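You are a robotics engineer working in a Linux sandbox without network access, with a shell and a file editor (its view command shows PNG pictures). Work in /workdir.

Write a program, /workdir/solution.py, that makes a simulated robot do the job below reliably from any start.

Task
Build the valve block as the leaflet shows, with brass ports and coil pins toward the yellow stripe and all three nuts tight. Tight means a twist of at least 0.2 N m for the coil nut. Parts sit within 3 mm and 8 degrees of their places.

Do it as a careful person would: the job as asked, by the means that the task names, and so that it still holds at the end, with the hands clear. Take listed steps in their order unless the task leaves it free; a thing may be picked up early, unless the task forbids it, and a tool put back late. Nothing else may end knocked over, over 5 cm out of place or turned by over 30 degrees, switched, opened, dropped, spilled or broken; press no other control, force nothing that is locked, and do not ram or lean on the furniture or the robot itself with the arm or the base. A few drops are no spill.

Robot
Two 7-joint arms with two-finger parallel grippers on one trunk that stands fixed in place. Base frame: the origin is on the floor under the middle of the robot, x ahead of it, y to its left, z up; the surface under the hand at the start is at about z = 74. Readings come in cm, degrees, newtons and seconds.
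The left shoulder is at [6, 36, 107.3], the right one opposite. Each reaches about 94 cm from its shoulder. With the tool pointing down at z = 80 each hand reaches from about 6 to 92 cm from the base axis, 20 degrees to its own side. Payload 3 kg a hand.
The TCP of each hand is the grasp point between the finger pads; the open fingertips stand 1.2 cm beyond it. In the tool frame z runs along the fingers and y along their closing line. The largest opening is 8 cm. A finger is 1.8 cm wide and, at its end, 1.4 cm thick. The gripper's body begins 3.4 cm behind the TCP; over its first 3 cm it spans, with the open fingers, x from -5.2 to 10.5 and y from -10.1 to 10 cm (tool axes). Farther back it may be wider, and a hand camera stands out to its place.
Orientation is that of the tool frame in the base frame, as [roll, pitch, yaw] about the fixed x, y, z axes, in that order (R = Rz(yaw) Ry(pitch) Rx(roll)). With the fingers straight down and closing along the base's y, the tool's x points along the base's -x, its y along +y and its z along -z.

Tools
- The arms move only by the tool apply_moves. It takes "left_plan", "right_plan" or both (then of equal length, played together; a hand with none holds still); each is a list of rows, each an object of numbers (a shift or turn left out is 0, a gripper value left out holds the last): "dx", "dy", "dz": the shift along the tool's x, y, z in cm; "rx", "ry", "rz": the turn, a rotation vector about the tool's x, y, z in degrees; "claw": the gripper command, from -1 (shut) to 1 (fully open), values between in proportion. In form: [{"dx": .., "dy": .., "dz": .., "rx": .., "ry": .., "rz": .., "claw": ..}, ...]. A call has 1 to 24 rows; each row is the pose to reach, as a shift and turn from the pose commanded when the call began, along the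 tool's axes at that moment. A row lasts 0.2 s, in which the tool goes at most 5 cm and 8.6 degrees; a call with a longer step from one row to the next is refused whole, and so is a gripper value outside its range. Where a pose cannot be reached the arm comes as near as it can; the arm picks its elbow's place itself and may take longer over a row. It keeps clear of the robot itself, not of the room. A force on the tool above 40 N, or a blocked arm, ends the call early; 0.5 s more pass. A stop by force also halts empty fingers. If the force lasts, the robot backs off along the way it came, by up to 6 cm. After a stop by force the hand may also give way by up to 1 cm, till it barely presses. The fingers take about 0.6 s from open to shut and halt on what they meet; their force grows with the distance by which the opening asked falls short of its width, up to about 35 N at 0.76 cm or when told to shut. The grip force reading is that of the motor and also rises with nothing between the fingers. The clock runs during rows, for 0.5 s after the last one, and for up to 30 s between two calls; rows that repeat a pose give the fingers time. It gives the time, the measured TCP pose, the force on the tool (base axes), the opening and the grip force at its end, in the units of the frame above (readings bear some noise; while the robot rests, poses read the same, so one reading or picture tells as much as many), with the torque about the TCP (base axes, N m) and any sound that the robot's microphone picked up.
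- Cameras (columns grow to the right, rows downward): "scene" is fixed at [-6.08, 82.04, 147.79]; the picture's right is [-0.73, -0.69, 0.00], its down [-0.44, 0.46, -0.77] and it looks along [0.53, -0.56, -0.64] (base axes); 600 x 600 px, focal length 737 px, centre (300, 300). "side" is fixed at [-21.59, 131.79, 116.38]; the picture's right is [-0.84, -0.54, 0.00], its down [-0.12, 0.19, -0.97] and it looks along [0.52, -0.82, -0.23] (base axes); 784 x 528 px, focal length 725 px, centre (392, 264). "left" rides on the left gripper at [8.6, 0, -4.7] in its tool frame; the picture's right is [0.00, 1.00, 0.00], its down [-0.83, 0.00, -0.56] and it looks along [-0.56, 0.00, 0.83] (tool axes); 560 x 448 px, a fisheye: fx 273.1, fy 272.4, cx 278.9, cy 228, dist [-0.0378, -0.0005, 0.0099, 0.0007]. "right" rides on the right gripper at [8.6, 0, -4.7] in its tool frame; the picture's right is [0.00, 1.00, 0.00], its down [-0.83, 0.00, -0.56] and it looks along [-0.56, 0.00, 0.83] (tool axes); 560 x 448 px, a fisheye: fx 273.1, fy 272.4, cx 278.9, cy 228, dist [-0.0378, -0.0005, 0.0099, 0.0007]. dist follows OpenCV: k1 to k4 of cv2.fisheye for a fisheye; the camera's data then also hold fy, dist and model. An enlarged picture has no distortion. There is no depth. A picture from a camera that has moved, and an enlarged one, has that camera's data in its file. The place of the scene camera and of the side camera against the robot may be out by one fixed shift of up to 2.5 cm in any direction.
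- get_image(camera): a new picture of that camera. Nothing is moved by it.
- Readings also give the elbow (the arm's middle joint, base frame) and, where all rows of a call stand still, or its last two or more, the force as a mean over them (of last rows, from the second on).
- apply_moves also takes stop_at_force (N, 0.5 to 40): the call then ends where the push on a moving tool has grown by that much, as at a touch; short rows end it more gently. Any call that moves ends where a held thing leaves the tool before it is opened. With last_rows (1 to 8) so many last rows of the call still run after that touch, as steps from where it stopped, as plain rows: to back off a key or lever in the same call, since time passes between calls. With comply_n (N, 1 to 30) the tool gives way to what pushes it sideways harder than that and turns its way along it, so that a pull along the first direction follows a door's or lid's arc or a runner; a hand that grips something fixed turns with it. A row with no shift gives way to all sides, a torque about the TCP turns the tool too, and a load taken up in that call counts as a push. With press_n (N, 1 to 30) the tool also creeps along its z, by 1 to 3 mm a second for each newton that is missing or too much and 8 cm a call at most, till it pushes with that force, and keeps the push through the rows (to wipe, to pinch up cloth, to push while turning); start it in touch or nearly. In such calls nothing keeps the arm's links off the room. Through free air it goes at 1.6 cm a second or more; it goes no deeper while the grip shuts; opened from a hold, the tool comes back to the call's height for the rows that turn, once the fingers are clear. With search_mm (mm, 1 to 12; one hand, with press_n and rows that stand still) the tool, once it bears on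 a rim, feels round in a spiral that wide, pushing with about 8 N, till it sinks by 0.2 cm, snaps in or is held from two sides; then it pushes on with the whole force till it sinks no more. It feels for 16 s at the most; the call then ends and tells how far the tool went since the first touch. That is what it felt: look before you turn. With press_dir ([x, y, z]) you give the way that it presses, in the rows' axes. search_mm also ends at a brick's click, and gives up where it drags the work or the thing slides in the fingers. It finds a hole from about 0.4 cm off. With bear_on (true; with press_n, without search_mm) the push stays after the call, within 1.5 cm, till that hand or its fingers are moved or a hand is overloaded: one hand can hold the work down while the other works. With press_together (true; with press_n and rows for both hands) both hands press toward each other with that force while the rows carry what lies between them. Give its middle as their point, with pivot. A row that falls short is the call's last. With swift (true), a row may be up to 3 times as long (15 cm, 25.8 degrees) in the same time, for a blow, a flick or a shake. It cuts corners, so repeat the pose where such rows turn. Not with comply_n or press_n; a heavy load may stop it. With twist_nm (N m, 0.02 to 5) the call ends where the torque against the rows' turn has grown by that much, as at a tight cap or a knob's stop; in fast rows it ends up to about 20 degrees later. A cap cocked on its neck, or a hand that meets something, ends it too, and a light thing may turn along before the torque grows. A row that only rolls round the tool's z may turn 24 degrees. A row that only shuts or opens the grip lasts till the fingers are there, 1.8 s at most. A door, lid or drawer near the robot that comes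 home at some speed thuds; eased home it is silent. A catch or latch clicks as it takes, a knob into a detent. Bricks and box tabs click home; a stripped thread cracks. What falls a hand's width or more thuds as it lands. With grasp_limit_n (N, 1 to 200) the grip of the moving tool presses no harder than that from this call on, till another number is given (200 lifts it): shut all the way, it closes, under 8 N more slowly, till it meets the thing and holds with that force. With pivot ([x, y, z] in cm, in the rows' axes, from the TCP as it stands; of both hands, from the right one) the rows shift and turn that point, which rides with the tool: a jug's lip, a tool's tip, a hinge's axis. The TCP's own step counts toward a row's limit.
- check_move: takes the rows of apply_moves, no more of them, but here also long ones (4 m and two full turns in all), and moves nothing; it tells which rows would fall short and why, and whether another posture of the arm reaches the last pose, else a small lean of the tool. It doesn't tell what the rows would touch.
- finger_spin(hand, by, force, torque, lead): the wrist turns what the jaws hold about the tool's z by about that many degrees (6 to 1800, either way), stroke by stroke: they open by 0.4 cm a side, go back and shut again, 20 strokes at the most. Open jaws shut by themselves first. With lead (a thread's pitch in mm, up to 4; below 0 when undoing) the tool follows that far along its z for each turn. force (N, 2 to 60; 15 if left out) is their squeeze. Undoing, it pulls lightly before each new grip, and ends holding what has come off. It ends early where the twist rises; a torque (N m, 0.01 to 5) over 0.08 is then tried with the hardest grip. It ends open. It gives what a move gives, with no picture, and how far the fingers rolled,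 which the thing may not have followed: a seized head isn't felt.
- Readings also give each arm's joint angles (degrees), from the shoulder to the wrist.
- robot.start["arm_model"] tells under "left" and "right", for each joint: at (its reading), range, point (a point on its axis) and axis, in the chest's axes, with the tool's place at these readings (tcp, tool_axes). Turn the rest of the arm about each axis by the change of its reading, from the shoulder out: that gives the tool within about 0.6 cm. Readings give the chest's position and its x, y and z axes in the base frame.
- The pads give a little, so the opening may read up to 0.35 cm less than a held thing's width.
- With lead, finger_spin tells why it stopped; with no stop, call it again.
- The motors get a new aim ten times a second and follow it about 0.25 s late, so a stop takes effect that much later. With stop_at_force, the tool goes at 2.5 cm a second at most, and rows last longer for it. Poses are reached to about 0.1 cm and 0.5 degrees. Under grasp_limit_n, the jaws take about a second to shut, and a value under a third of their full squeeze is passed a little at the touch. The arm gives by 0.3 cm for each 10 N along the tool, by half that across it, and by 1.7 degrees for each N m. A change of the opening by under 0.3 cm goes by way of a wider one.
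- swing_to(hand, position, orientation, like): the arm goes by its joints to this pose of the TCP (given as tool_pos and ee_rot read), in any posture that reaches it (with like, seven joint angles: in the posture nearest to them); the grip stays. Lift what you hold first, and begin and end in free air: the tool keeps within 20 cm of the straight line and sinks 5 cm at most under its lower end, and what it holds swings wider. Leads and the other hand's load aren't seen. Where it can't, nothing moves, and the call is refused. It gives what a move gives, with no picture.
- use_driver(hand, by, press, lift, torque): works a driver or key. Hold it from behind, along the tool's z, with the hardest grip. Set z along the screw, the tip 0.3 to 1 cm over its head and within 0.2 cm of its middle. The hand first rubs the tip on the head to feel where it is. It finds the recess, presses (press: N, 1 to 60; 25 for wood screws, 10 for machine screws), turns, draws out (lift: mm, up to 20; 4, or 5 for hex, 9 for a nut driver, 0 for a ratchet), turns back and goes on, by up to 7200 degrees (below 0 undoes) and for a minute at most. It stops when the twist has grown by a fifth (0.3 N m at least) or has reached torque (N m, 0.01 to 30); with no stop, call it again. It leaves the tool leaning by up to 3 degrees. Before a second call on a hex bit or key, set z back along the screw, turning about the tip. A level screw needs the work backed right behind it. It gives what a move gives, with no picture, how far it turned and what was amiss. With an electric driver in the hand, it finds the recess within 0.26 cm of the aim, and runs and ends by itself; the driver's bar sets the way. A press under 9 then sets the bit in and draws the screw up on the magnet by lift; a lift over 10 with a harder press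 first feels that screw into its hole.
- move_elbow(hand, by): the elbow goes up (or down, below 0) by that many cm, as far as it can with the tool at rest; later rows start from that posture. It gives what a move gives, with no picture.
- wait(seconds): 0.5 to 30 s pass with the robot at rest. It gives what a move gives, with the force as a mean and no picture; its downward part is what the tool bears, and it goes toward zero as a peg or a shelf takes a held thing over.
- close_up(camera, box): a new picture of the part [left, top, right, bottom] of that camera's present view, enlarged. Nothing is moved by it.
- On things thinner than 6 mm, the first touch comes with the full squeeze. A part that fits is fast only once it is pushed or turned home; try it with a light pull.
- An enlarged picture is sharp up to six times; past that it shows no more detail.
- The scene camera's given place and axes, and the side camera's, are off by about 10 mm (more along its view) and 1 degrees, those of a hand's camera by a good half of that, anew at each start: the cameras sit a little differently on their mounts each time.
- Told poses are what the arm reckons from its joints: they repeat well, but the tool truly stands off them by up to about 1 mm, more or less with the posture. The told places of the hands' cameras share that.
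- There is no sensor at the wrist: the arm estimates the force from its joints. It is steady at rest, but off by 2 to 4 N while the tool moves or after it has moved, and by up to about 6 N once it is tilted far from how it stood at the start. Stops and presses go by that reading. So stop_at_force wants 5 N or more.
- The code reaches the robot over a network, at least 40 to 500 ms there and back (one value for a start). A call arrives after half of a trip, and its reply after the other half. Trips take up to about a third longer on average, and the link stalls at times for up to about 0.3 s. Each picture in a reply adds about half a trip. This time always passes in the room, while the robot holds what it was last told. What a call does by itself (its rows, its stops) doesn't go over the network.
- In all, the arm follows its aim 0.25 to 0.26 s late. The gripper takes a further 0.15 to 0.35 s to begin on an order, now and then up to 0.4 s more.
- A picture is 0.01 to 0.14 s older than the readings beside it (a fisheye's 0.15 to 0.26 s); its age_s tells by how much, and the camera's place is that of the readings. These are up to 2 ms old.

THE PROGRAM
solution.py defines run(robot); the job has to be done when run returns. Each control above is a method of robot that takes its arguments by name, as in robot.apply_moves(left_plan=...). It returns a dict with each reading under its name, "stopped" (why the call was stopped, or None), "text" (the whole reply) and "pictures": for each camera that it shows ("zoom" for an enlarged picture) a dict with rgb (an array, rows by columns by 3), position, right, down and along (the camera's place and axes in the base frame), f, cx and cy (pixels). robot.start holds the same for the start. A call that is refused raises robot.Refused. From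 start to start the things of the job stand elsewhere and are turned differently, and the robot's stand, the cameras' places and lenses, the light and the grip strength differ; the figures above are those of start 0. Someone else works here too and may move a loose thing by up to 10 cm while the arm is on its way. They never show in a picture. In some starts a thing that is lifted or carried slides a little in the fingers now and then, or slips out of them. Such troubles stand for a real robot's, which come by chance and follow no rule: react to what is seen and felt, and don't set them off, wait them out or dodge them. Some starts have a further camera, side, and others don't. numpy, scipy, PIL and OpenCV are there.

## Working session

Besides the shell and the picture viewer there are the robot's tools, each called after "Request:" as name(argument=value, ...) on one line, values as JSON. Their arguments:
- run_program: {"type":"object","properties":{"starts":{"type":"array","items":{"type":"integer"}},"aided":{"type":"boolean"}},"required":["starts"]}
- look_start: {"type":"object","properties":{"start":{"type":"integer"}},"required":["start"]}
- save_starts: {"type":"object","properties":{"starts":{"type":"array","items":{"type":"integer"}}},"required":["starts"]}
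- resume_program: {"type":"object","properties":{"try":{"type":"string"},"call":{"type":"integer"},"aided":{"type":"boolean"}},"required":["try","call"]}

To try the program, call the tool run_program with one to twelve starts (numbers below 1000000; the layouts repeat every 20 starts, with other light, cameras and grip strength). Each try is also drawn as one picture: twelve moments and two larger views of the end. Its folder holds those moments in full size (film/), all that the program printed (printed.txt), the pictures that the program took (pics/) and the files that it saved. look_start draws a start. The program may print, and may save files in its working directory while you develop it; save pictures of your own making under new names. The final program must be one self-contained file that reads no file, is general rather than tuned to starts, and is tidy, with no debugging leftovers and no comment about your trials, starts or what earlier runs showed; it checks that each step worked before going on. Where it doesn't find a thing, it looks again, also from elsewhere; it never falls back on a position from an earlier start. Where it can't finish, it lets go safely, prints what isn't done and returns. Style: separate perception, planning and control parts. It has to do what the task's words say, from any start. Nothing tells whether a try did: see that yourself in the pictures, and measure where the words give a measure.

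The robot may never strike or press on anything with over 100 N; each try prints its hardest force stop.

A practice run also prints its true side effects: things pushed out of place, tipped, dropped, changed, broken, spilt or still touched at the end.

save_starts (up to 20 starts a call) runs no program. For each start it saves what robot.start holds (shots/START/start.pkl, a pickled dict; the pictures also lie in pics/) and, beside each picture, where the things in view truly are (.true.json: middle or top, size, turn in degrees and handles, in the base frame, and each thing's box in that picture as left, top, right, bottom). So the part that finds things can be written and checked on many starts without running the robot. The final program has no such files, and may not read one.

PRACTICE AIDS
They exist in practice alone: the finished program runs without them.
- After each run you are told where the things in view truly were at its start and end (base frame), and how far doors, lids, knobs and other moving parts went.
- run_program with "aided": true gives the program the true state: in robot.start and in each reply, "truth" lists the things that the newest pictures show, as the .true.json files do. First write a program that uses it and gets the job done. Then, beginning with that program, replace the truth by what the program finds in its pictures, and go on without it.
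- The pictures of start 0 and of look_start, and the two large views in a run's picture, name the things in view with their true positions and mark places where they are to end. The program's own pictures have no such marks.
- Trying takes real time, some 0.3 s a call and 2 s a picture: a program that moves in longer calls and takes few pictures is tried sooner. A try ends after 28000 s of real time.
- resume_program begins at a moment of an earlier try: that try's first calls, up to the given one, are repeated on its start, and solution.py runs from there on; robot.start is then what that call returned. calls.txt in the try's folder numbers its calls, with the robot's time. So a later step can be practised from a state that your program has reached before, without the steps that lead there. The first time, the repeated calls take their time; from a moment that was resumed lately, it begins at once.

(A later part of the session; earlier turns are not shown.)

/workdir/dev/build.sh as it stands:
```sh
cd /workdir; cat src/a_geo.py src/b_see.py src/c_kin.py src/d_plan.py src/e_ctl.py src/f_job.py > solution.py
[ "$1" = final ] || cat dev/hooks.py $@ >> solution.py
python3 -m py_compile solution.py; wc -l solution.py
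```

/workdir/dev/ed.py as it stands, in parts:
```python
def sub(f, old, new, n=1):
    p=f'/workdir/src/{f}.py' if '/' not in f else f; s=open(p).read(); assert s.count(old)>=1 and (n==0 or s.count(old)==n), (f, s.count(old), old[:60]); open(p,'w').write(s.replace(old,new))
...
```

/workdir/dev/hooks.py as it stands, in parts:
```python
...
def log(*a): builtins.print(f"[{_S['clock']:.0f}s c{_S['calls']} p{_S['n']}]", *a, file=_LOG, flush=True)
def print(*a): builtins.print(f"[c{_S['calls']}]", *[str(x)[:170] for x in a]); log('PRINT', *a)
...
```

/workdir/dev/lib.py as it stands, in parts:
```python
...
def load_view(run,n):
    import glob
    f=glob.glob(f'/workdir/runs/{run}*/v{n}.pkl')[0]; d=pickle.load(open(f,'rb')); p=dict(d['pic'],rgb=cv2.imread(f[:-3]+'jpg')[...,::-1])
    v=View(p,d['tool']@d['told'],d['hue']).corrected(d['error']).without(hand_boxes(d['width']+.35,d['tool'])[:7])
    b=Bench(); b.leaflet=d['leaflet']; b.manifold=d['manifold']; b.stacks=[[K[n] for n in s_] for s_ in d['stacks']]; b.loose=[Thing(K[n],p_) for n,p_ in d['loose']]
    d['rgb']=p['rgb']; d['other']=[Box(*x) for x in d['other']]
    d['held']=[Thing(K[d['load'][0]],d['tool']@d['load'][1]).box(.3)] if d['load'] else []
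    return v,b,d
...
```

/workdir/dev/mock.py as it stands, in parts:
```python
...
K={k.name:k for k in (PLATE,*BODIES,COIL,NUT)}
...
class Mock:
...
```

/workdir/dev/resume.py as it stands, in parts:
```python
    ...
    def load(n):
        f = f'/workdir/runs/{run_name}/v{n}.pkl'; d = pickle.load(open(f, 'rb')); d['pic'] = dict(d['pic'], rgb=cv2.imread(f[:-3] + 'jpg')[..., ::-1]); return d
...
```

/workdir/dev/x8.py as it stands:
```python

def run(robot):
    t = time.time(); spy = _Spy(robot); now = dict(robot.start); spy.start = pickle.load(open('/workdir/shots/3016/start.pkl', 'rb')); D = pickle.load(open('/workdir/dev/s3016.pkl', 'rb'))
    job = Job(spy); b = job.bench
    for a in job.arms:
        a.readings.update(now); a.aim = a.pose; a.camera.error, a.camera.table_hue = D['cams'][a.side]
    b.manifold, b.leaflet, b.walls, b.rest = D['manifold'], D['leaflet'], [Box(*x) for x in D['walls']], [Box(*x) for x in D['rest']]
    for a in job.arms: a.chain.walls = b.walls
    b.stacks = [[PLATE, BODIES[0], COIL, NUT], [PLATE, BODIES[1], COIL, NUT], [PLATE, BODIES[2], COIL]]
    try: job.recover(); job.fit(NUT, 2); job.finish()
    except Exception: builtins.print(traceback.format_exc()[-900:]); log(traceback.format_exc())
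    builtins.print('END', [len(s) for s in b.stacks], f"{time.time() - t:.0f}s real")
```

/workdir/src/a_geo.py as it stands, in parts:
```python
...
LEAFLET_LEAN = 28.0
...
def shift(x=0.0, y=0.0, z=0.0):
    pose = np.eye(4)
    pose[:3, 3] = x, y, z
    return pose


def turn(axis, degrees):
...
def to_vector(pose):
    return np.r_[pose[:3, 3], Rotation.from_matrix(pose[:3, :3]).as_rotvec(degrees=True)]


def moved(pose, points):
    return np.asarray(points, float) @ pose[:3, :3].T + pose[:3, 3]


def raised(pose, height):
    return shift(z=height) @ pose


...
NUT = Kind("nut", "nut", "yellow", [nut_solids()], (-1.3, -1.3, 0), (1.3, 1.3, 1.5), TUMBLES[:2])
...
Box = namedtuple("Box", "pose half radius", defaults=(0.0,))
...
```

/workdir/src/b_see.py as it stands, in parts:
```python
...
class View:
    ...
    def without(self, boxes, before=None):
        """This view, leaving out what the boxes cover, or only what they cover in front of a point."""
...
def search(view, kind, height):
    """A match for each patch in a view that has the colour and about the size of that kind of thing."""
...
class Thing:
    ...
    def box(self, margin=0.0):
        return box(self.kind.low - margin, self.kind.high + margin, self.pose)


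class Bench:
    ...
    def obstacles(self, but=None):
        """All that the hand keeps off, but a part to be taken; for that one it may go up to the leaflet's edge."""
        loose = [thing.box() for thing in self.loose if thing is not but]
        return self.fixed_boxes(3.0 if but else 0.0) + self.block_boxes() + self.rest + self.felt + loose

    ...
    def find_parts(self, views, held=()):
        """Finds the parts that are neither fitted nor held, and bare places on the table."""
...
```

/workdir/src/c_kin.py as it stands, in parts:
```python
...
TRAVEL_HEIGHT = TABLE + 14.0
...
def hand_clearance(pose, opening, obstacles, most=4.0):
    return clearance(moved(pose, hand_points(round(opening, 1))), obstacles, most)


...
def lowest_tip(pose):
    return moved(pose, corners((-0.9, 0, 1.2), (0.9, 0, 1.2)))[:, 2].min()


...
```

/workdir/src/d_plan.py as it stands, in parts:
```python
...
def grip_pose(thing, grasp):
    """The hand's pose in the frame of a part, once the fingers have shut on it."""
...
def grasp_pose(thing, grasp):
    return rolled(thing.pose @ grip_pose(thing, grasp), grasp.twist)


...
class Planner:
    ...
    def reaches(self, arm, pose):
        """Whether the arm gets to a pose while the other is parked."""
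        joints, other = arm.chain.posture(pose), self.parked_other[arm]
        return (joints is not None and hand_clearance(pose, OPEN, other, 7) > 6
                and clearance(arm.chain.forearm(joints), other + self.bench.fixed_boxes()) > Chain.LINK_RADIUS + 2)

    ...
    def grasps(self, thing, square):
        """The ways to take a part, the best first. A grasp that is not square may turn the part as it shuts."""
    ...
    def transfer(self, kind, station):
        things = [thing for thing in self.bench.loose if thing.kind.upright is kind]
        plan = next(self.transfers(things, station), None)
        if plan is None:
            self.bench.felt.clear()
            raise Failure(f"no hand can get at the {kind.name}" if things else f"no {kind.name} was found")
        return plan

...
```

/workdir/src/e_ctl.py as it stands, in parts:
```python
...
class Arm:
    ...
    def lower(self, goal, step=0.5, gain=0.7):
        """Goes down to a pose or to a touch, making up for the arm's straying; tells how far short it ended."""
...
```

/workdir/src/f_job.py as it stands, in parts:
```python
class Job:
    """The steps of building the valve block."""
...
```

```bash
cd /workdir/dev; cat > t_q2.py <<'E'
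import sys; sys.argv=['x','[]']
import lib
from mock import *
lib.K.update(K)
R=Mock(16,3016); job=Job(R); D=pickle.load(open('s3016.pkl','rb'))
n=7
v,b0,d=load_view('051_start3016',n); b=job.bench; b.__dict__.update({k:x for k,x in b0.__dict__.items() if k!='columns'}); b.walls=[Box(*x) for x in D['walls']]; b.rest=[Box(*x) for x in D['rest']]
cv2.imwrite('/tmp/m.png',d['rgb'][...,::-1])
for a in job.arms: a.chain.walls=b.walls
b.loose=[]; V=[load_view('051_start3016',i) for i in range(n-6,n)]; b.find_parts([v.without(d['other']) for v,_,d in V])
t=b.loose[0]; t.kind=NUT.faces[2]; t.pose=shift(79.32,9.15,74)@turn('z',144.7); print(t.kind.low,t.kind.high,t.kind.is_round, t.kind.tumble, moved(inv(b.leaflet),t.middle), LEAFLET_LEAN, to_vector(D['leaflet']))
P=job.planner; O=b.obstacles(but=t)
rows=[]
for g in P.grasps(t,False):
    pose=grasp_pose(t,g)
    c=min(hand_clearance(raised(pose,h),g.opening,O) for h in (0,1.5,3,4.5,6,TRAVEL_HEIGHT-pose[2,3]))
    rows.append((c,g.arm.side,g[2:],lowest_tip(grip_pose(t,g))<0.6*t.kind.high[2],g))
for r in sorted(rows,key=lambda r:-r[0])[:24]: print(round(r[0],2),*r[1:4],P.reaches(r[4].arm,grasp_pose(t,r[4])))
E
python3 t_q2.py; grep -i -h "leaflet" ../shots/3016/pics/*scene*.true.json | head -3; python3 - <<'E'
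import json,glob
for f in glob.glob('/workdir/shots/3016/pics/*scene*.true.json'):
    d=json.load(open(f)); d=d if isinstance(d,list) else d.get('things',d)
    for t in d:
        if 'leaflet' in str(t).lower(): print(t)
E
sed -n '/^def hand_boxes/,/^def lowest_tip/p' ../src/*.py; sed -n '/^def find_leaflet/,/^def read/p' ../src/b_see.py
```

```text
[-0.93 -1.3  -0.03] [0.58 1.3  2.58] False [[ 0.    0.    1.   -0.92]
 [ 0.    1.    0.   -0.  ]
 [-1.    0.    0.    1.27]
 [ 0.    0.    0.    1.  ]] [ 8.89 -0.49  1.28] 28.0 [ 81.57  18.5   74.    -0.    -0.   -93.  ]
-0.09 left (180, -18, -30, 0, 0.5, 5.6000000000000005) True True
-0.09 right (180, -18, -30, 0, 0.5, 5.6000000000000005) True False
-0.2 left (180, -24, -30, 0, 0.5, 5.6000000000000005) True True
-0.2 right (180, -24, -30, 0, 0.5, 5.6000000000000005) True False
-0.22 left (0, 48, -30, 0, -0.5, 5.6000000000000005) True True
-0.22 right (0, 48, -30, 0, -0.5, 5.6000000000000005) True True
-0.26 left (0, 42, -30, 0, -0.5, 5.6000000000000005) True True
-0.26 right (0, 42, -30, 0, -0.5, 5.6000000000000005) True True
-0.46 left (180, -18, -30, 0, 0, 5.6000000000000005) True True
-0.46 right (180, -18, -30, 0, 0, 5.6000000000000005) True False
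-0.47 left (0, 48, -30, 0, 0, 5.6000000000000005) True True
-0.47 right (0, 48, -30, 0, 0, 5.6000000000000005) True True
-0.54 left (0, 42, -30, 0, 0, 5.6000000000000005) True True
-0.54 right (0, 42, -30, 0, 0, 5.6000000000000005) True True
-0.57 left (180, -24, -30, 0, 0, 5.6000000000000005) True True
-0.57 right (180, -24, -30, 0, 0, 5.6000000000000005) True False
-0.63 left (180, -12, -30, 0, 0.5, 5.6000000000000005) True True
-0.63 right (180, -12, -30, 0, 0.5, 5.6000000000000005) True False
-0.65 left (0, 48, -30, 0, 0.5, 5.6000000000000005) True True
-0.65 right (0, 48, -30, 0, 0.5, 5.6000000000000005) True True
-0.76 left (0, 42, -30, 0, 0.5, 5.6000000000000005) True True
-0.76 right (0, 42, -30, 0, 0.5, 5.6000000000000005) True True
-0.79 left (180, -18, -30, 0, -0.5, 5.6000000000000005) True True
-0.79 right (180, -18, -30, 0, -0.5, 5.6000000000000005) True False
{"time_s": 0.0, "things": [{"name": "valve manifold", "centre": [45.6, 9.3, 78.5], "size": [19.8, 6.4, 9.0], "yaw": -57.0, "tilt": 0, "foot_top_z": [74.0, 83.0], "box": [368, 230, 416, 350]}, {"name": "seal plate", "centre": [48.0, 35.8, 75.6], "size": [2.8, 6.0, 0.4], "yaw": -110.0, "tilt": 0, "foot_top_z": [75.4, 75.8], "box": [242, 380, 283, 422]}, {"name": "valve body", "centre": [39.3, 49.1, 75.2], "size": [2.8, 6.8, 2.4], "yaw": -169.0, "tilt": 0, "foot_top_z": [74.0, 76.4], "box": [223, 485, 269, 547]}, {"name": "solenoid coil", "centre": [44.5, -8.5, 75.4], "size": [2.8, 4.4, 2.8], "yaw": -29.0, "tilt": 0, "foot_top_z": [74.0, 76.8], "box": [443, 219, 475, 247]}, {"name": "seal plate", "centre": [46.0, 30.0, 75.6], "size": [2.8, 6.0, 0.4], "yaw": -110.0, "tilt": 0, "foot_top_z": [75.4, 75.8], "box": [283, 360, 323, 401]}, {"name": "valve body", "centre": [71.3, 31.4, 75.2], "size": [2.8, 6.8, 2.4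], "yaw": -19.0, "tilt": 0, "foot_top_z": [74.0, 76.4], "box": [137, 283, 186, 320]}, {"name": "solenoid coil", "centre": [60.4, 7.1, 75.4], "size": [2.8, 4.4, 2.8], "yaw": -141.0, "tilt": 0, "foot_top_z": [74.0, 76.8], "box": [313, 226, 331, 253]}, {"name": "seal plate", "centre": [43.9, 24.2, 75.6], "size": [2.8, 6.0, 0.4], "yaw": -110.0, "tilt": 0, "foot_top_z": [75.4, 75.8], "box": [322, 341, 362, 380]}, {"name": "valve body", "centre": [64.2, 54.7, 75.2], "size": [2.8, 6.8, 2.4], "yaw": 135.0, "tilt": 0, "foot_top_z": [74.0, 76.4], "box": [37, 417, 97, 450]}, {"name": "solenoid coil", "centre": [57.6, -6.9, 75.4], "size": [2.8, 4.4, 2.8], "yaw": -155.0, "tilt": 0, "foot_top_z": [74.0, 76.8], "box": [377, 188, 397, 215]}, {"name": "coil nut", "centre": [69.5, -11.8, 74.7], "size": [2.6, 2.6, 1.5], "yaw": -34.0, "tilt": 0, "foot_top_z": [74.0, 75.5], "box": [339, 158, 354, 172]}, {"name": "coil nut", "centre": [70.8, -2.6, 74.7], "size": [2.6, 2.6, 1.5], "yaw": -64.0, "tilt": 0, "foot_top_z": [74.0, 75.5], "box": [301, 180, 316, 195]}, {"name": "coil nut", "centre": [70.7, -23.9, 74.7], "size": [2.6, 2.6, 1.5], "yaw": -135.0, "tilt": 0, "foot_top_z": [74.0, 75.5], "box": [372, 125, 386, 138]}, {"name": "leaflet", "centre": [90.4, 18.0, 87.3], "size": [42.0, 19.3, 26.5], "yaw": -93.0, "tilt": 0, "foot_top_z": [74.0, 100.5], "box": [0, 4, 269, 302]}, {"name": "seal rest", "centre": [46.0, 30.0, 74.7], "size": [17.0, 4.0, 1.4], "yaw": -110.0, "tilt": 0, "foot_top_z": [74.0, 75.4], "box": [240, 350, 363, 426]}]}
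{'name': 'leaflet', 'centre': [90.4, 18.0, 87.3], 'size': [42.0, 19.3, 26.5], 'yaw': -93.0, 'tilt': 0, 'foot_top_z': [74.0, 100.5], 'box': [0, 4, 269, 302]}
def hand_boxes(opening, pose=np.eye(4)):
    """The hand in its tool frame: fingers, body, side box, wrist, camera and its stalk."""
    pad = opening / 2
    camera = pose @ shift(8.6, 0, -4.7) @ turn("y", -34)
    fingers = [box((-0.9, side * inner, top), (0.9, side * outer, tip), pose) for side in (-1, 1)
               for inner, outer, top, tip in ((pad, pad + 1.45, -0.9, 1.2), (pad + 0.8, pad + 2.2, -1.9, -0.9),
                                              (pad + 0.8, pad + 3.0, -3.4, -1.9))]
    return fingers + [box((-2.1, -10.1, -6.5), (2.1, 10.1, -3.43), pose),
                      box((-3.1, -10.4, -17.5), (3.1, 10.4, -6.5), pose),
                      box((-5.2, -1.9, -10), (-2.1, 1.9, -4.53), pose),
                      box((-4.6, -4.6, -29), (4.6, 4.6, -10.5), pose),
                      box((-1.45, -1.45, -1.45), (1.45, 1.45, 1.45), camera),
                      box((-7.5, -0.7, -0.6), (-1.45, 0.7, 0.6), camera)]


# ======================================================================================
# Perception
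# ======================================================================================

# How redness, blueness and lightness change on the way into a solid of that colour.
EDGE_SIGNS = {"green": (-0.6, -0.2, 0), "red": (0.6, 0, 0), "blue": (-0.3, 0.6, 0),
              "yellow": (0.1, -1.0, 0), "metal": (-0.8, 2.0, 0), "black": (0, 0.5, -0.7)}


def ramp(values, zero, one):
    return np.clip((values - zero) / (one - zero), 0, 1)


def tones(rgb):
    """Log redness, blueness and lightness of each pixel."""
    smooth = cv2.GaussianBlur(rgb.astype(np.float32), (0, 0), 0.8) + 8
    red, green, blue = np.log(smooth).transpose(2, 0, 1)
    return np.dstack([red - green, blue - green, np.log(smooth.mean(2))])


def table_tone(view):
    """The commonest hue round the spot under a camera that is over the table."""
    spots = np.dstack(np.broadcast_arrays(*np.meshgrid(np.arange(-4.0, 26), np.arange(-22.0, 23)), TABLE))
    return np.median(sample(view.tones, view.project(spots + view.eye * (1, 1, 0))), (0, 1))[:2]


def patches(mask):
    """The patches of a mask without its specks: the number of each pixel's patch, their areas and their centres."""
    cleaned = cv2.morphologyEx(mask.astype(np.uint8), cv2.MORPH_OPEN, None)
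    _, labels, stats, centres = cv2.connectedComponentsWithStats(cleaned)
    return labels - 1, stats[1:, cv2.CC_STAT_AREA], centres[1:]


def largest_patch(mask):
    labels, areas, _ = patches(mask)
    if not areas.size:
        raise Failure("the table is out of sight")
    return labels == areas.argmax()


def camera_pose(picture):
    pose = shift(*picture["position"])
    pose[:3, :3] = Rotation.from_matrix(np.c_[picture["right"], picture["down"], picture["along"]]).as_matrix()
    return pose


class View:
    """A picture, with the pose of its camera and its tones told from the table's."""

    def __init__(self, picture, mount, table_hue):
        self.pose, self.mount = camera_pose(picture), mount
        self.focal = np.array([picture["f"], picture.get("fy", picture["f"])])
        self.centre = np.array([picture["cx"], picture["cy"]])
        self.distortion = picture["dist"] if picture.get("model") == "fisheye" else None
        self.tones = tones(picture["rgb"])
        self.tones[..., :2] -= table_hue
        table = norm(self.tones[..., :2], axis=2) < 0.06
        self.tones[..., 2] -= np.median(self.tones[table if table.mean() > 0.02 else ..., 2])
        self.hidden = np.zeros(table.shape, np.uint8)

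    @property
    def eye(self):
        return self.pose[:3, 3]

    def corrected(self, mount_error):
        view = copy.copy(self)
        view.mount = self.mount @ mount_error
        view.pose = view.mount @ inv(self.mount) @ self.pose
        return view

    def bent(self, angle):
        return angle * np.polyval([*self.distortion[::-1], 1], angle ** 2)

    def project(self, points):
        local = (np.asarray(points) - self.eye) @ self.pose[:3, :3]
        across, depth = local[..., :2], local[..., 2:]
        if self.distortion is None:
            return across / np.maximum(depth, 0.5) * self.focal + self.centre
        radius = norm(across, axis=-1, keepdims=True) + 1e-9
        return across / radius * self.bent(np.arctan2(radius, depth)) * self.focal + self.centre

    def rays(self, pixels):
        across = (np.asarray(pixels) - self.centre) / self.focal
        if self.distortion is not None:
            angles, radius = np.linspace(0, 1.5, 300), norm(across, axis=-1, keepdims=True) + 1e-9
            across = across / radius * np.tan(np.interp(radius, self.bent(angles), angles))
        return np.insert(across, 2, 1, axis=-1) @ self.pose[:3, :3].T

    def on_level(self, pixel, height):
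        """The point at that height which a pixel shows."""
        ray = self.rays(pixel)
        return self.eye + ray * (height - self.eye[2]) / min(ray[2], -1e-3)

    def pixels_per_cm(self, point):
        return self.focal[0] / norm(point - self.eye)

    def without(self, boxes, before=None):
        """This view, leaving out what the boxes cover, or only what they cover in front of a point."""
        farthest = np.inf if before is None else moved(inv(self.pose), before)[2]
        height, width = self.hidden.shape
        rays = self.rays(np.dstack(np.meshgrid(np.arange(0.5, width, 2), np.arange(0.5, height, 2))))
        covered = np.zeros(rays.shape[:2], np.uint8)
        for item in boxes:
            eye, half = moved(inv(item.pose), self.eye), item.half + item.radius + 0.1
            local = np.moveaxis(rays @ item.pose[:3, :3], -1, 0) + 1e-12
            middle, spread = -eye[:, None, None] / local, half[:, None, None] / abs(local)
            covered |= np.maximum((middle - spread).max(0), 0) < np.minimum((middle + spread).min(0), farthest)
        view = copy.copy(self)
        view.hidden = self.hidden | cv2.resize(covered, (width, height), interpolation=cv2.INTER_NEAREST)
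        return view

    def table_outline(self):
        return cv2.convexHull(cv2.findNonZero(largest_patch(self.likeness("table") > 0.5).astype(np.uint8)))

    def likeness(self, colour):
        """From 0 to 1, how well each pixel has that colour."""
        red, blue, light = self.tones.transpose(2, 0, 1)
        if colour == "hole":
            return 1 - self.likeness("green")
        if colour == "metal":
            return 0.5 + 0.3 * self.likeness("grey")
        if colour == "ink":
            return ramp(light, 0.0, -0.3)
        if colour == "table":
            return ramp(np.hypot(red, blue), 0.1, 0.04) * ramp(light, -1.5, -1.1)
        if colour == "green":
            return ramp(red, -0.2, -0.45) * ramp(blue, 0.2, 0.05)
        if colour == "blue":
            return ramp(blue, 0.3, 0.5) * ramp(red, -0.2, -0.4)
        if colour == "red":
            return ramp(red, 0.3, 0.6) * ramp(blue, -0.3, -0.1)
        if colour in ("yellow", "brass"):
            return ramp(blue, -0.1, -0.28) * ramp(red, -0.3, -0.15) * ramp(red, 0.7, 0.5)
        plain = ramp(blue, 0.02, 0.08) * ramp(blue, 0.5, 0.35) * ramp(abs(red + 0.05), 0.35, 0.2)
        if colour == "black":
            very_dark = ramp(light, -0.9, -1.3) * ramp(np.hypot(red, blue - 0.1), 0.4, 0.25)
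            return np.maximum(plain * ramp(light, -0.1, -0.5), very_dark)
        return plain * ramp(light, -1.0, -0.5)


def sample(image, pixels, outside=0):
    pixels = np.asarray(pixels, np.float32)
    values = cv2.remap(image, pixels.reshape(len(pixels), -1, 2), None, cv2.INTER_LINEAR, borderValue=outside)
    return values.reshape(pixels.shape[:-1] + image.shape[2:])


def outlines(view, model, pose):
    """The shapes of a model, hindmost first, each with its outline in pixels and in the model.

    A model is a list of groups of convex solids: a base, then stacks that stand on it in a row along x.
    """
    eye = moved(inv(pose), view.eye)
    for group in [model[0], *sorted(model[1:], key=lambda group: -abs(round(middle_of([group])[0], 1) - eye[0]))]:
        for solid in sorted(group, key=lambda solid: -norm(solid.points.mean(0) - eye)):
            for shape in [solid, *(mark for mark in solid.marks if mark.normal @ (eye - mark.points[0]) > 0.5)]:
                pixels = view.project(moved(pose, shape.points))
                hull = cv2.convexHull(pixels.astype(np.float32), returnPoints=False).ravel()
                yield shape, pixels[hull], shape.points[hull]


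def fill(image, polygon, value):
    cv2.fillConvexPoly(image, np.round(polygon * 8).astype(np.int32), value, shift=3)


def edge_directions(image):
    """Two layers that agree between two pictures where both have an edge running the same way."""
    image = cv2.GaussianBlur(image.astype(np.float32), (0, 0), 0.7)
    dx, dy = (np.atleast_3d(cv2.Sobel(image, -1, 1 - k, k)) / 4 for k in (0, 1))
    energy = (dx ** 2 + dy ** 2).sum(2) + 1e-9
    weight = ramp(np.sqrt(energy), 0.04, 0.16) / energy
    return [(dx ** 2 - dy ** 2).sum(2) * weight, 2 * (dx * dy).sum(2) * weight]


Match = namedtuple("Match", "score quality pose")


def match_model(view, model, poses, radius, colour=None, detail=9.0):
    """Slides the model's picture at each pose by up to `radius` to where its colours and edges agree best.

    The score is the area explained, and the quality its share of what could be explained.
    More of `colour` right round the model counts against it.
    """
    middle = middle_of(model)
    scale = view.pixels_per_cm(moved(poses[0], middle))
    shrink = max(1, round(scale / detail))
    reach, border, rim = int(radius * scale / shrink) + 1, 250, int(0.7 * scale / shrink) + 2
    names = sorted({shape.colour for group in model for solid in group for shape in (solid, *solid.marks)} - {None})

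    def reduced(image):
        return cv2.resize(image.astype(np.float32), None, fx=1 / shrink, fy=1 / shrink, interpolation=cv2.INTER_AREA)

    shown = cv2.erode(reduced(view.hidden == 0), None)
    votes = [reduced(2 * view.likeness(name) - 1) for name in names] + edge_directions(reduced(view.tones * (2, 2, 1)))
    votes = [np.pad(vote * shown, border) for vote in votes + ([reduced(view.likeness(colour))] if colour else [])]
    matches = [Match(0.0, 0.0, poses[0])]
    for pose in poses:
        shapes = [(shape, (pixels + 0.5) / shrink - 0.5 + border) for shape, pixels, _ in outlines(view, model, pose)]
        every = np.concatenate([pixels for _, pixels in shapes])
        low, high = every.min(0).astype(int) - rim, every.max(0).astype(int) + rim + 2
        if low.min() < reach or (high + reach > votes[0].shape[::-1]).any():
            continue
< truncated lines 247-531 >
...tacks = [[] for _ in STATIONS]
        self.loose, self.walls, self.rest = [], [], []
        self.felt, self.not_found = [], []
        self.bare_spots = np.zeros((0, 3))

    def post(self, station, height=0.0):
        return self.manifold @ station_pose(station, height)

    def seat(self, station, kind):
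        return self.post(station, SEAT[kind.layer])

    def leaflet_boxes(self, hem=0.0):
        """The leaflet, with a margin all round but for a hem of that width along its lower edge."""
        if self.leaflet is None:
            return []
        sheet = self.leaflet @ turn("x", -LEAFLET_LEAN)
        boxes = [box((-21, 0, hem), (21, 1, 29.7), sheet)]
        boxes += [box((-21, height * np.tan(np.radians(LEAFLET_LEAN)), 0), (21, 19.3, height), self.leaflet)
                  for height in (5, 10, 16)]
        return [item._replace(radius=1.0) for item in boxes] + ([box((-21, 0, 0), (21, 1, hem), sheet)] if hem else [])

    def block_boxes(self):
        if self.manifold is None:
            return []
        boxes = [box((-8.5, -3.2, 0), (8.5, 3.2, BLOCK_TOP), self.manifold),
                 box((-9.4, -0.9, 0), (10.6, 0.9, 2.3), self.manifold)]
        for station, stack in enumerate(self.stacks):
            boxes.append(box((-0.4, -0.4, 0), (0.4, 0.4, POST_TOP - 0.15), self.post(station))._replace(radius=0.15))
            boxes += [box(solid.points.min(0), solid.points.max(0), self.seat(station, kind))
                      for kind in stack for solid in kind.model[0]]
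        return boxes

    def fixed_boxes(self, hem=0.0):
        return self.leaflet_boxes(hem) + self.walls + self.columns

    def obstacles(self, but=None):
        """All that the hand keeps off, but a part to be taken; for that one it may go up to the leaflet's edge."""
        loose = [thing.box() for thing in self.loose if thing is not but]
        return self.fixed_boxes(3.0 if but else 0.0) + self.block_boxes() + self.rest + self.felt + loose

    def find_fixtures(self, views):
        """Finds the leaflet and the manifold in views of the whole table."""
        self.leaflet, model, matches = find_leaflet(views), block_model(self.stacks), []
        for view in (view.without(self.leaflet_boxes()) for view in views):
            if any(self.stacks):
                matches.append(locate(view, model, locate(view, model, self.manifold, 12, 48, detail=4).pose, 2, 8))
            else:
                matches += search(view, MANIFOLD, TABLE)
        best = max(matches, key=lambda match: match.quality, default=None)
        if not best or best.quality < 0.4:
            raise Failure("the manifold was not found")
        self.manifold = best.pose

    def find_parts(self, views, held=()):
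        """Finds the parts that are neither fitted nor held, and bare places on the table."""
        grid, bare = table_map(views)
        remembered = [Thing(thing.kind, thing.pose, min(thing.quality, 0.45)) for thing in self.loose
                      if not bare[norm((grid - thing.middle)[..., :2], axis=2) < 1.2].any()]
        printed = [item._replace(pose=raised(item.pose, 3.5)) for item in self.leaflet_boxes()]
        self.loose, known = [], printed + [item._replace(radius=0.3) for item in self.block_boxes()]
        elsewhere = sum(self.stacks, list(held))
        for kind in (PLATE, *BODIES, COIL, NUT):
            wanted = (1 if kind in BODIES else len(STATIONS)) - elsewhere.count(kind)
            if wanted:
                views = [view.without(known + (self.rest if kind is COIL else [])) for view in views]
                found = self.candidates(views, kind, remembered)[:wanted]
                self.loose += found
                known = [thing.box(0.2) for thing in found]
                if kind is PLATE and not self.rest:
                    self.rest = rest_under(found)
        for thing in self.loose:
            bare |= norm(grid - thing.middle, axis=2) < norm(thing.box().half) + 1
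        depth = cv2.distanceTransform(np.pad(bare, 1).astype(np.uint8), cv2.DIST_L2, 5)[1:-1, 1:-1]
        self.bare_spots = grid[::3, ::3][depth[::3, ::3] > 7]

    def candidates(self, views, kind, remembered):
        """What may be parts of a kind, the likeliest first. Those that a close look did not bear out count less."""
        things = [Thing(kind, match.pose, match.quality) for view in views
                  for match in search(view, kind, resting_heights(kind)[0])]
        things += [thing for thing in remembered if thing.kind.upright is kind]
        for thing in things:
            thing.quality -= 0.1 * sum(other.kind.upright is kind and norm(other.middle - thing.middle) < 2.4
                                       for other in self.not_found)
        found = []
        for thing in sorted(things, key=lambda thing: -thing.quality):
            if thing.quality > 0.33 and all(norm(thing.middle - other.middle) > 2.4 for other in found):
                found.append(thing)
        return found

    def find_walls(self, views):
        """Places the wall and its pillar, which stand by the table's near right corner."""
        grid, bare = table_map(views)
        right = grid[np.argmax(bare.sum(1) > 20), 0, 1]
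        front = grid[0, np.argmax(bare[grid[:, 0, 1] < right + 40].sum(0) > 15), 0]
        corner = shift(front, right, TABLE)
        self.walls = [box((3, -40, 0), (80, -11.5, 90), corner), box((6, -40, 0), (16, -7.7, 90), corner)]

    def sight_manifold(self, view):
        """Measures the manifold's pose from close by."""
        model = block_model(self.stacks)
        match = locate(view, model, level(self.manifold), 2.0, 6)
        fit = fit_edges(view, model, match.pose)
        if fit.agreement + match.quality < 0.8:
            raise Failure("the manifold is not where it was")
        self.manifold = fit.pose

    def sight_part(self, view, thing):
        """Measures from close by how a loose part lies."""
        kind, view = thing.kind.upright, view.without(self.block_boxes(), before=thing.middle + UP)
        best = sight_lying(view, kind.faces, thing.middle)
        if best.merit and best.agreement < 0.78 and kind.layer in ("plate", "body"):
            best = sight_leaning(view, best)
        if best.agreement < 0.55:
            self.not_found.append(thing)
            raise Failure(f"the {kind.name} is not where it was")
        thing.kind, thing.pose = best.kind, best.pose

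    def sight_on_post(self, view, kind, station):
        """The pose of a part on a station's post, told from its seat, or None if there is none."""
        seat = self.seat(station, kind)
        heights = np.arange(0, POST_TOP - SEAT[kind.layer] + 0.1, 0.2)
        match = match_model(view, kind.model, [seat @ shift(z=height) @ turn("z", yaw) for height in heights
                                               for yaw in (0, -7, 7, -15, 15, -25, 25)], 0.0)
        if match.quality < 0.3:
            return None
        top = match.pose[2, 3] + kind.high[2] - TABLE
        if top < POST_TOP:
            view = view.without([box((-0.6, -0.6, top), (0.6, 0.6, POST_TOP), self.post(station))])
        start = shift(*(seat - match.pose)[:2, 3]) @ match.pose
        fit = fit_edges(view, kind.model, start, (0.03, 0.03, 1, 0, 0, 20))
        return inv(seat) @ fit.pose if fit.agreement > 0.4 else None


def rest_under(plates):
    """The boxes of the seal plates' rest, if the plates lie in a row as they do on it."""
    for first, middle, last in itertools.permutations([plate.middle for plate in plates], 3):
        if norm((first + last) / 2 - middle) < 1.2 and norm(last - first) < 14:
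            pose = shift(*middle[:2], TABLE) @ turn("z", heading(last - first))
            pedestals = [box((x - 0.8, -1.8, 0), (x + 0.8, 1.8, REST_HEIGHT), pose) for x in (-6.2, 0, 6.2)]
            return pedestals + [box((-8.5, -2, 0), (8.5, 2, REST_FLOOR - 0.2), pose)]
    return []


def resting_heights(kind):
    return (TABLE + REST_HEIGHT, TABLE + REST_FLOOR, TABLE) if kind is PLATE else (TABLE,)


Sighting = namedtuple("Sighting", "merit agreement kind pose")


def judged(view, kind, pose, play=LYING):
    """A part fitted to the picture from about that pose. Its merit grows with the edges and the area explained."""
    fit = fit_edges(view, kind.model, pose, play)
    area = match_model(view, kind.model, [fit.pose], 0, kind.colour, detail=20).score
    return Sighting(fit.agreement + 3 * np.log(max(area, 1.0)), fit.agreement, kind, fit.pose)


def sight_lying(view, faces, point):
    """The likeliest way in which a part that shows at about that point lies flat on one of these faces."""
    sightings = [Sighting(0.0, 0.0, faces[0], shift(*(point - faces[0].middle)))]
    for kind in faces:
        yaws, spin = ((0,), 0) if kind.is_round else ((0, 90, 180, 270), 42)
        for height, yaw in itertools.product(resting_heights(kind), yaws):
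            guess = level(shift(*point) @ turn("z", yaw) @ shift(*-kind.middle), height)
            match = locate(view, kind.model, guess, 2.5, spin, colour=kind.colour)
            if match.quality > 0.35:
                sightings.append(judged(view, kind, match.pose))
    return max(sightings, key=lambda sighting: sighting.merit)


def sight_leaning(view, flat):
    """How a part leans on something, where that explains the picture better than its lying flat."""
    kind, pose = flat.kind, flat.pose
    for step in (16, 6):
        poses = [pose @ shift(*kind.middle) @ to_pose((0, 0, 0, *angles)) @ shift(*-kind.middle)
                 for angles in itertools.product((0, -step, step), (0, -step, step), (0, -step / 2, step / 2))]
        pose = match_model(view, kind.model, poses, 0.8, kind.colour).pose
        _, quality, pose = locate(view, kind.model, pose, 0.5, 0, depth=1.0, colour=kind.colour)
    leaning = judged(view, kind, pose, (1, 1, 1, 20, 20, 20))
    better = quality > 0.5 and leaning.merit > flat.merit and leaning.agreement > flat.agreement + 0.08
    return leaning if better and Thing(kind, leaning.pose).leans else flat


def sight_bare_manifold(view, pose):
    """Where the manifold, which may lie either way round, seems to be to a camera that is not calibrated."""
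    match = max((locate(view, MANIFOLD.model, pose @ turn("z", yaw), 3.5, 4, depth=2, detail=7) for yaw in (0, 180)),
                key=lambda match: match.score)
    return fit_edges(view, MANIFOLD.model, match.pose, (2, 2, 2, 2, 2, 20))


def sight_in_hand(view, kind, hand, pose):
    """The pose in the hand's frame of a part that is held between the pads, at about that pose."""
    tilted = [hand @ turn("y", tilt) @ pose for tilt in (0, -6, 6, -14, 14)]
    starts = match_model(view, kind.model, tilted, 1.0).pose, hand @ pose
    fit = max((fit_edges(view, kind.model, start, HELD, hand) for start in starts), key=lambda fit: fit.agreement)
    if fit.agreement < 0.5:
        raise Failure(f"the {kind.name} does not lie in the hand as it should")
    return inv(hand) @ fit.pose


def slid_in_hand(pose, first_seen, now_seen, eye):
    """A held part's pose after the slide between two sightings from that eye, all in the hand's frame.

    Across the pads the camera tells the place outright. Along its line of sight it judges poorly, so a small
    level slide is put down to that.
    """
    slide = now_seen @ inv(first_seen)
    level_axis, sight = np.cross((0, 1, 0), pose[:3, 2]), 0.5 * UP - eye
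    illusion = sight / (sight @ level_axis) * np.clip(slide[:3, 3] @ level_axis, -0.6, 0.6)
    pose = shift(*-illusion) @ slide @ pose
    pose[1, 3] = now_seen[1, 3]
    return pose


def is_seated(kind, place):
    """Whether a part that shows at that pose from its seat is down on it, or a nut well on its thread."""
    return place is not None and place[2, 3] < 0.4 and (kind is NUT or abs(heading(place[:3, 0])) < 6)


# ======================================================================================
# Planning
# ======================================================================================

TRAVEL_HEIGHT = TABLE + 14.0
NEAREST = 32.0
WIDEST_SWING = 130


def surface_points(boxes, spacing):
    points = []
    for item in boxes:
        axes = [np.linspace(-1, 1, int(np.ceil(2 * half / spacing)) + 1) for half in item.half]
        grid = np.stack(np.meshgrid(*axes), -1).reshape(-1, 3)
        points.append(moved(item.pose, grid[abs(grid).max(1) == 1] * item.half))
    return np.concatenate(points)


@functools.cache
def hand_points(opening):
    boxes = hand_boxes(opening)
    fine, coarse = surface_points(boxes, 0.8), surface_points(boxes, 2.5)
    return np.r_[fine[fine[:, 2] > -7.5], coarse[coarse[:, 2] <= -7.5]]


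def clearance(points, obstacles, most=10.0):
    """The least distance from the points to the obstacles, counted up to `most`."""
    if not obstacles:
        return most
    points = points.T.copy()
    poses, halves, radii = map(np.array, zip(*obstacles))
    centres, extents = poses[:, :3, 3], np.einsum("nij,nj->ni", abs(poses[:, :3, :3]), halves)
    apart = abs(centres - np.clip(centres, points.min(1), points.max(1))) - extents
    at_least = norm(np.maximum(apart, 0), axis=1) - radii
    for index in at_least.argsort():
        if at_least[index] >= most or most <= 0:
            break
        local = poses[index, :3, :3].T @ (points - centres[index, :, None])
        outside = np.maximum(abs(local) - halves[index, :, None], 0)
        most = min(most, np.sqrt((outside * outside).sum(0).min()) - radii[index])
    return most


def hand_clearance(pose, opening, obstacles, most=4.0):
    return clearance(moved(pose, hand_points(round(opening, 1))), obstacles, most)


def lowest_point(pose, opening):
    return moved(pose, hand_points(round(opening, 1)))[:, 2].min()


def lowest_tip(pose):
def find_leaflet(views):
    """The leaflet's pose, from a coarse and a fine search over all the views."""
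    centre, span, step = np.array([78.0, 10.0, -90.0]), np.array([26.0, 40.0, 28.0]), np.array([1.3, 2.0, 4.0])
    for _ in range(2):
        axes = [np.arange(c - s, c + s + d / 2, d) for c, s, d in zip(centre, span, step)]
        grid = np.stack(np.meshgrid(*axes), -1).reshape(-1, 3)
        turns = Rotation.from_euler("z", grid[:, 2:], degrees=True).as_matrix()
        votes = np.zeros((len(grid), 2))
        for colour, spots in leaflet_spots().items():
            points = np.einsum("nij,kj->nki", turns, spots) + (grid * (1, 1, 0) + TABLE * UP)[:, None]
            for view in views:
                image = np.dstack([2 * view.likeness(colour) - 1, np.ones_like(view.hidden)])
                image[view.hidden > 0] = 0
                votes += sample(image.astype(np.float32), view.project(points)).sum(1)
        best = votes[:, 0].argmax()
        centre, span, step = grid[best], step, step / 4
    score, shown = votes[best]
    if score < 0.5 * max(shown, 80):
        raise Failure("the leaflet was not found")
    return shift(*centre[:2], TABLE) @ turn("z", centre[2])


def read_leaflet(views, pose):
```

View /tmp/m.png

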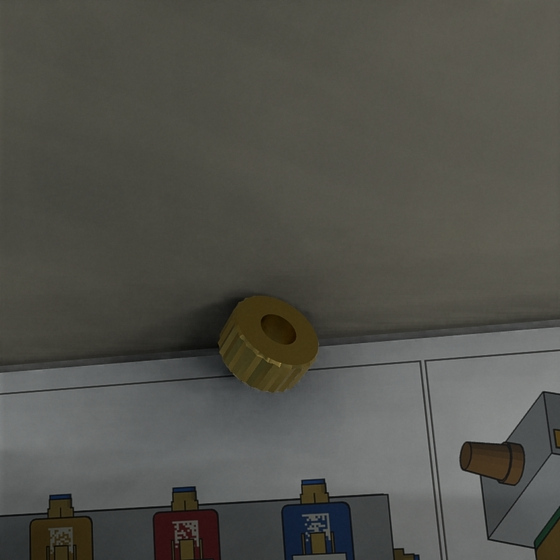

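```bash
cd /workdir/dev; cat > t_lf.py <<'E'
import glob,json,re,numpy as np
T={}
for f in glob.glob('/workdir/shots/*/pics/*scene*.true.json'):
    s=int(f.split('/')[3])
    for t in json.load(open(f))['things']:
        if t['name']=='leaflet': T[s]=t
E=[]
for f in sorted(glob.glob('/workdir/runs/*/log.txt')):
    s=int(re.search(r'start(\d+)',f).group(1))
    if s not in T: continue
    t=T[s]; a=np.radians(t['yaw']); n=np.array([-np.sin(a),np.cos(a)]); front=np.array(t['centre'][:2])-9.65*n
    L=[np.array(m.split(),float) for m in re.findall(r'find_leaflet -> \[([^\]]*)\]',open(f).read())][1:]
    e=[(round(float((l[:2]-front)@n),2),round(float(l[5]-t['yaw']))) for l in L]; E+=e
    if e: print(f.split('/')[3],e[:5])
E=np.array(E); print(E.mean(0),E.std(0),E.min(0),E.max(0))
E
python3 t_lf.py | tail -32
```

```text
034_start112 [(-0.41, 1)]
034_start116 [(-0.16, 0), (-0.16, 0), (-0.49, 0)]
034_start135 [(-0.36, -1)]
034_start137 [(-0.23, -1)]
034_start140 [(-0.58, 0), (-0.25, 0), (-0.58, 0), (-0.58, 0)]
034_start171 [(0.21, -1)]
034_start178 [(-0.14, 1)]
034_start179 [(-0.42, 1)]
034_start185 [(-0.39, 2)]
034_start189 [(-0.01, 1), (0.04, -1), (0.04, -1), (-0.01, 0), (0.04, -1)]
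035_start140 [(-0.62, 1), (-0.62, 1), (-0.25, 0), (-0.62, 1), (-0.58, 0)]
051_start3016 [(-0.47, 1), (-0.79, 1), (-0.47, 1), (-0.47, 1), (-0.79, 1)]
[-0.31457143  0.28571429] [0.27810936 0.84756554] [-0.79 -1.  ] [0.26 2.  ]
```

```bash
cd /workdir/dev; cat ed.py; cat > e1.py <<'E'
from ed import *
sub('b_see','''        sheet = self.leaflet @ turn("x", -LEAFLET_LEAN)
        boxes = [box((-21, 0, hem), (21, 1, 29.7), sheet)]
        boxes += [box((-21, height * np.tan(np.radians(LEAFLET_LEAN)), 0), (21, 19.3, height), self.leaflet)
''','''        foot = self.leaflet @ shift(y=0.4 if hem else 0.0)
        sheet = foot @ turn("x", -LEAFLET_LEAN)
        boxes = [box((-21, 0, hem), (21, 1, 29.7), sheet)]
        boxes += [box((-21, height * np.tan(np.radians(LEAFLET_LEAN)), 0), (21, 19.3, height), foot)
''')
sub('b_see','''"""The leaflet, with a margin all round but for a hem of that width along its lower edge."""''','''"""The leaflet with a margin. Given a hem along its lower edge, the margin is less in front and none there."""''')
E
python3 e1.py; cat >> t_q2.py <<'E'
pl=P.transfer(NUT,2); print('PLAN',pl.grasp.arm.side,pl.grasp[2:],pl.relay[:3,3])
E
python3 t_q2.py | sed -n '5,10p;$p'; cd ..; sh dev/build.sh dev/x8.py
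```

```text
def sub(f, old, new, n=1):
    p=f'/workdir/src/{f}.py' if '/' not in f else f; s=open(p).read(); assert s.count(old)>=1 and (n==0 or s.count(old)==n), (f, s.count(old), old[:60]); open(p,'w').write(s.replace(old,new))
def between(f, a, b, new):
    p=f'/workdir/src/{f}.py' if '/' not in f else f; s=open(p).read(); assert s.count(a)==1,(s.count(a),a); i=s.index(a); j=s.index(b,i+1) if b else len(s); open(p,'w').write(s[:i]+new+s[j:])
0.27 left (180, -18, -30, 0, 0.5, 5.6000000000000005) True True
0.27 right (180, -18, -30, 0, 0.5, 5.6000000000000005) True False
0.2 left (180, -24, -30, 0, 0.5, 5.6000000000000005) True True
0.2 right (180, -24, -30, 0, 0.5, 5.6000000000000005) True False
0.13 left (0, 48, -30, 0, -0.5, 5.6000000000000005) True True
0.13 right (0, 48, -30, 0, -0.5, 5.6000000000000005) True True
PLAN left (180, -18, -30, 0, 0.5, 5.6000000000000005) [57.25 12.35 75.72]
2109 solution.py
```

Request:
resume_program(try="049_start3016", call=440)

```text
start 3016: the program ran to its end; ended at 1332 s after 142 calls; force stops 0; side effects: none; picture: runs/052_start3016/film.png
truly, at the start (base frame, cm): valve manifold middle [45.6, 9.3, 78.5], turned -57.0 degrees; seal plate middle [48.0, 35.8, 75.6], turned -110.0 degrees; valve body middle [39.3, 49.1, 75.2], turned -169.0 degrees; solenoid coil middle [44.5, -8.5, 75.4], turned -29.0 degrees; seal plate middle [46.0, 30.0, 75.6], turned -110.0 degrees; valve body middle [71.3, 31.4, 75.2], turned -19.0 degrees; solenoid coil middle [60.4, 7.1, 75.4], turned -141.0 degrees; seal plate middle [43.9, 24.2, 75.6], turned -110.0 degrees; valve body middle [64.2, 54.7, 75.2], turned 135.0 degrees; solenoid coil middle [57.6, -6.9, 75.4], turned -155.0 degrees; coil nut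 middle [69.5, -11.8, 74.7], turned -34.0 degrees; coil nut middle [70.8, -2.6, 74.7], turned -64.0 degrees; coil nut middle [70.7, -23.9, 74.7], turned -135.0 degrees; leaflet middle [90.4, 18.0, 87.3], turned -93.0 degrees; seal rest middle [46.0, 30.0, 74.7], turned -110.0 degrees
truly, at the end (base frame, cm): valve manifold middle [45.6, 9.4, 78.5], turned -57.0 degrees; seal plate middle [48.3, 5.2, 77.0], turned -57.0 degrees; valve body middle [41.9, 14.2, 78.4], turned -57.0 degrees; solenoid coil middle [42.6, 14.7, 80.8], turned -57.0 degrees; seal plate middle [42.3, 14.5, 77.0], turned -57.0 degrees; valve body middle [44.9, 9.7, 78.4], turned -57.0 degrees; solenoid coil middle [45.6, 10.1, 80.8], turned -57.0 degrees; seal plate middle [45.3, 9.9, 77.0], turned -57.0 degrees; valve body middle [47.9, 5.1, 78.4], turned -57.0 degrees; solenoid coil middle [48.6, 5.5, 80.8], turned -57.0 degrees; coil nut middle [46.1, 10.4, 83.1], turned -69.0 degrees; coil nut middle [49.1, 5.8, 83.1], turned -141.0 degrees; coil nut middle [43.1, 15.0, 83.1], turned -167.0 degrees; blue plug middle [44.1, 69.5, 74.7], turned -90.0 degrees; blue plug middle [44.1, 75.5, 74.7], turned -90.0 degrees; green plug middle [44.1, 81.5, 74.7], turned -90.0 degrees
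[c69] Station 3: the left arm stopped: stopped in row 12 (left hand): the held thing left the tool; the commanded pose is now the measured one.
[c142] Not done: the nut of station 1 is not known to be tight.
[c142] Not done: the nut of station 2 is not known to be tight.
[c142] Not done: the nut of station 3 is not known to be tight.
END [4, 4, 4] 276s real
```

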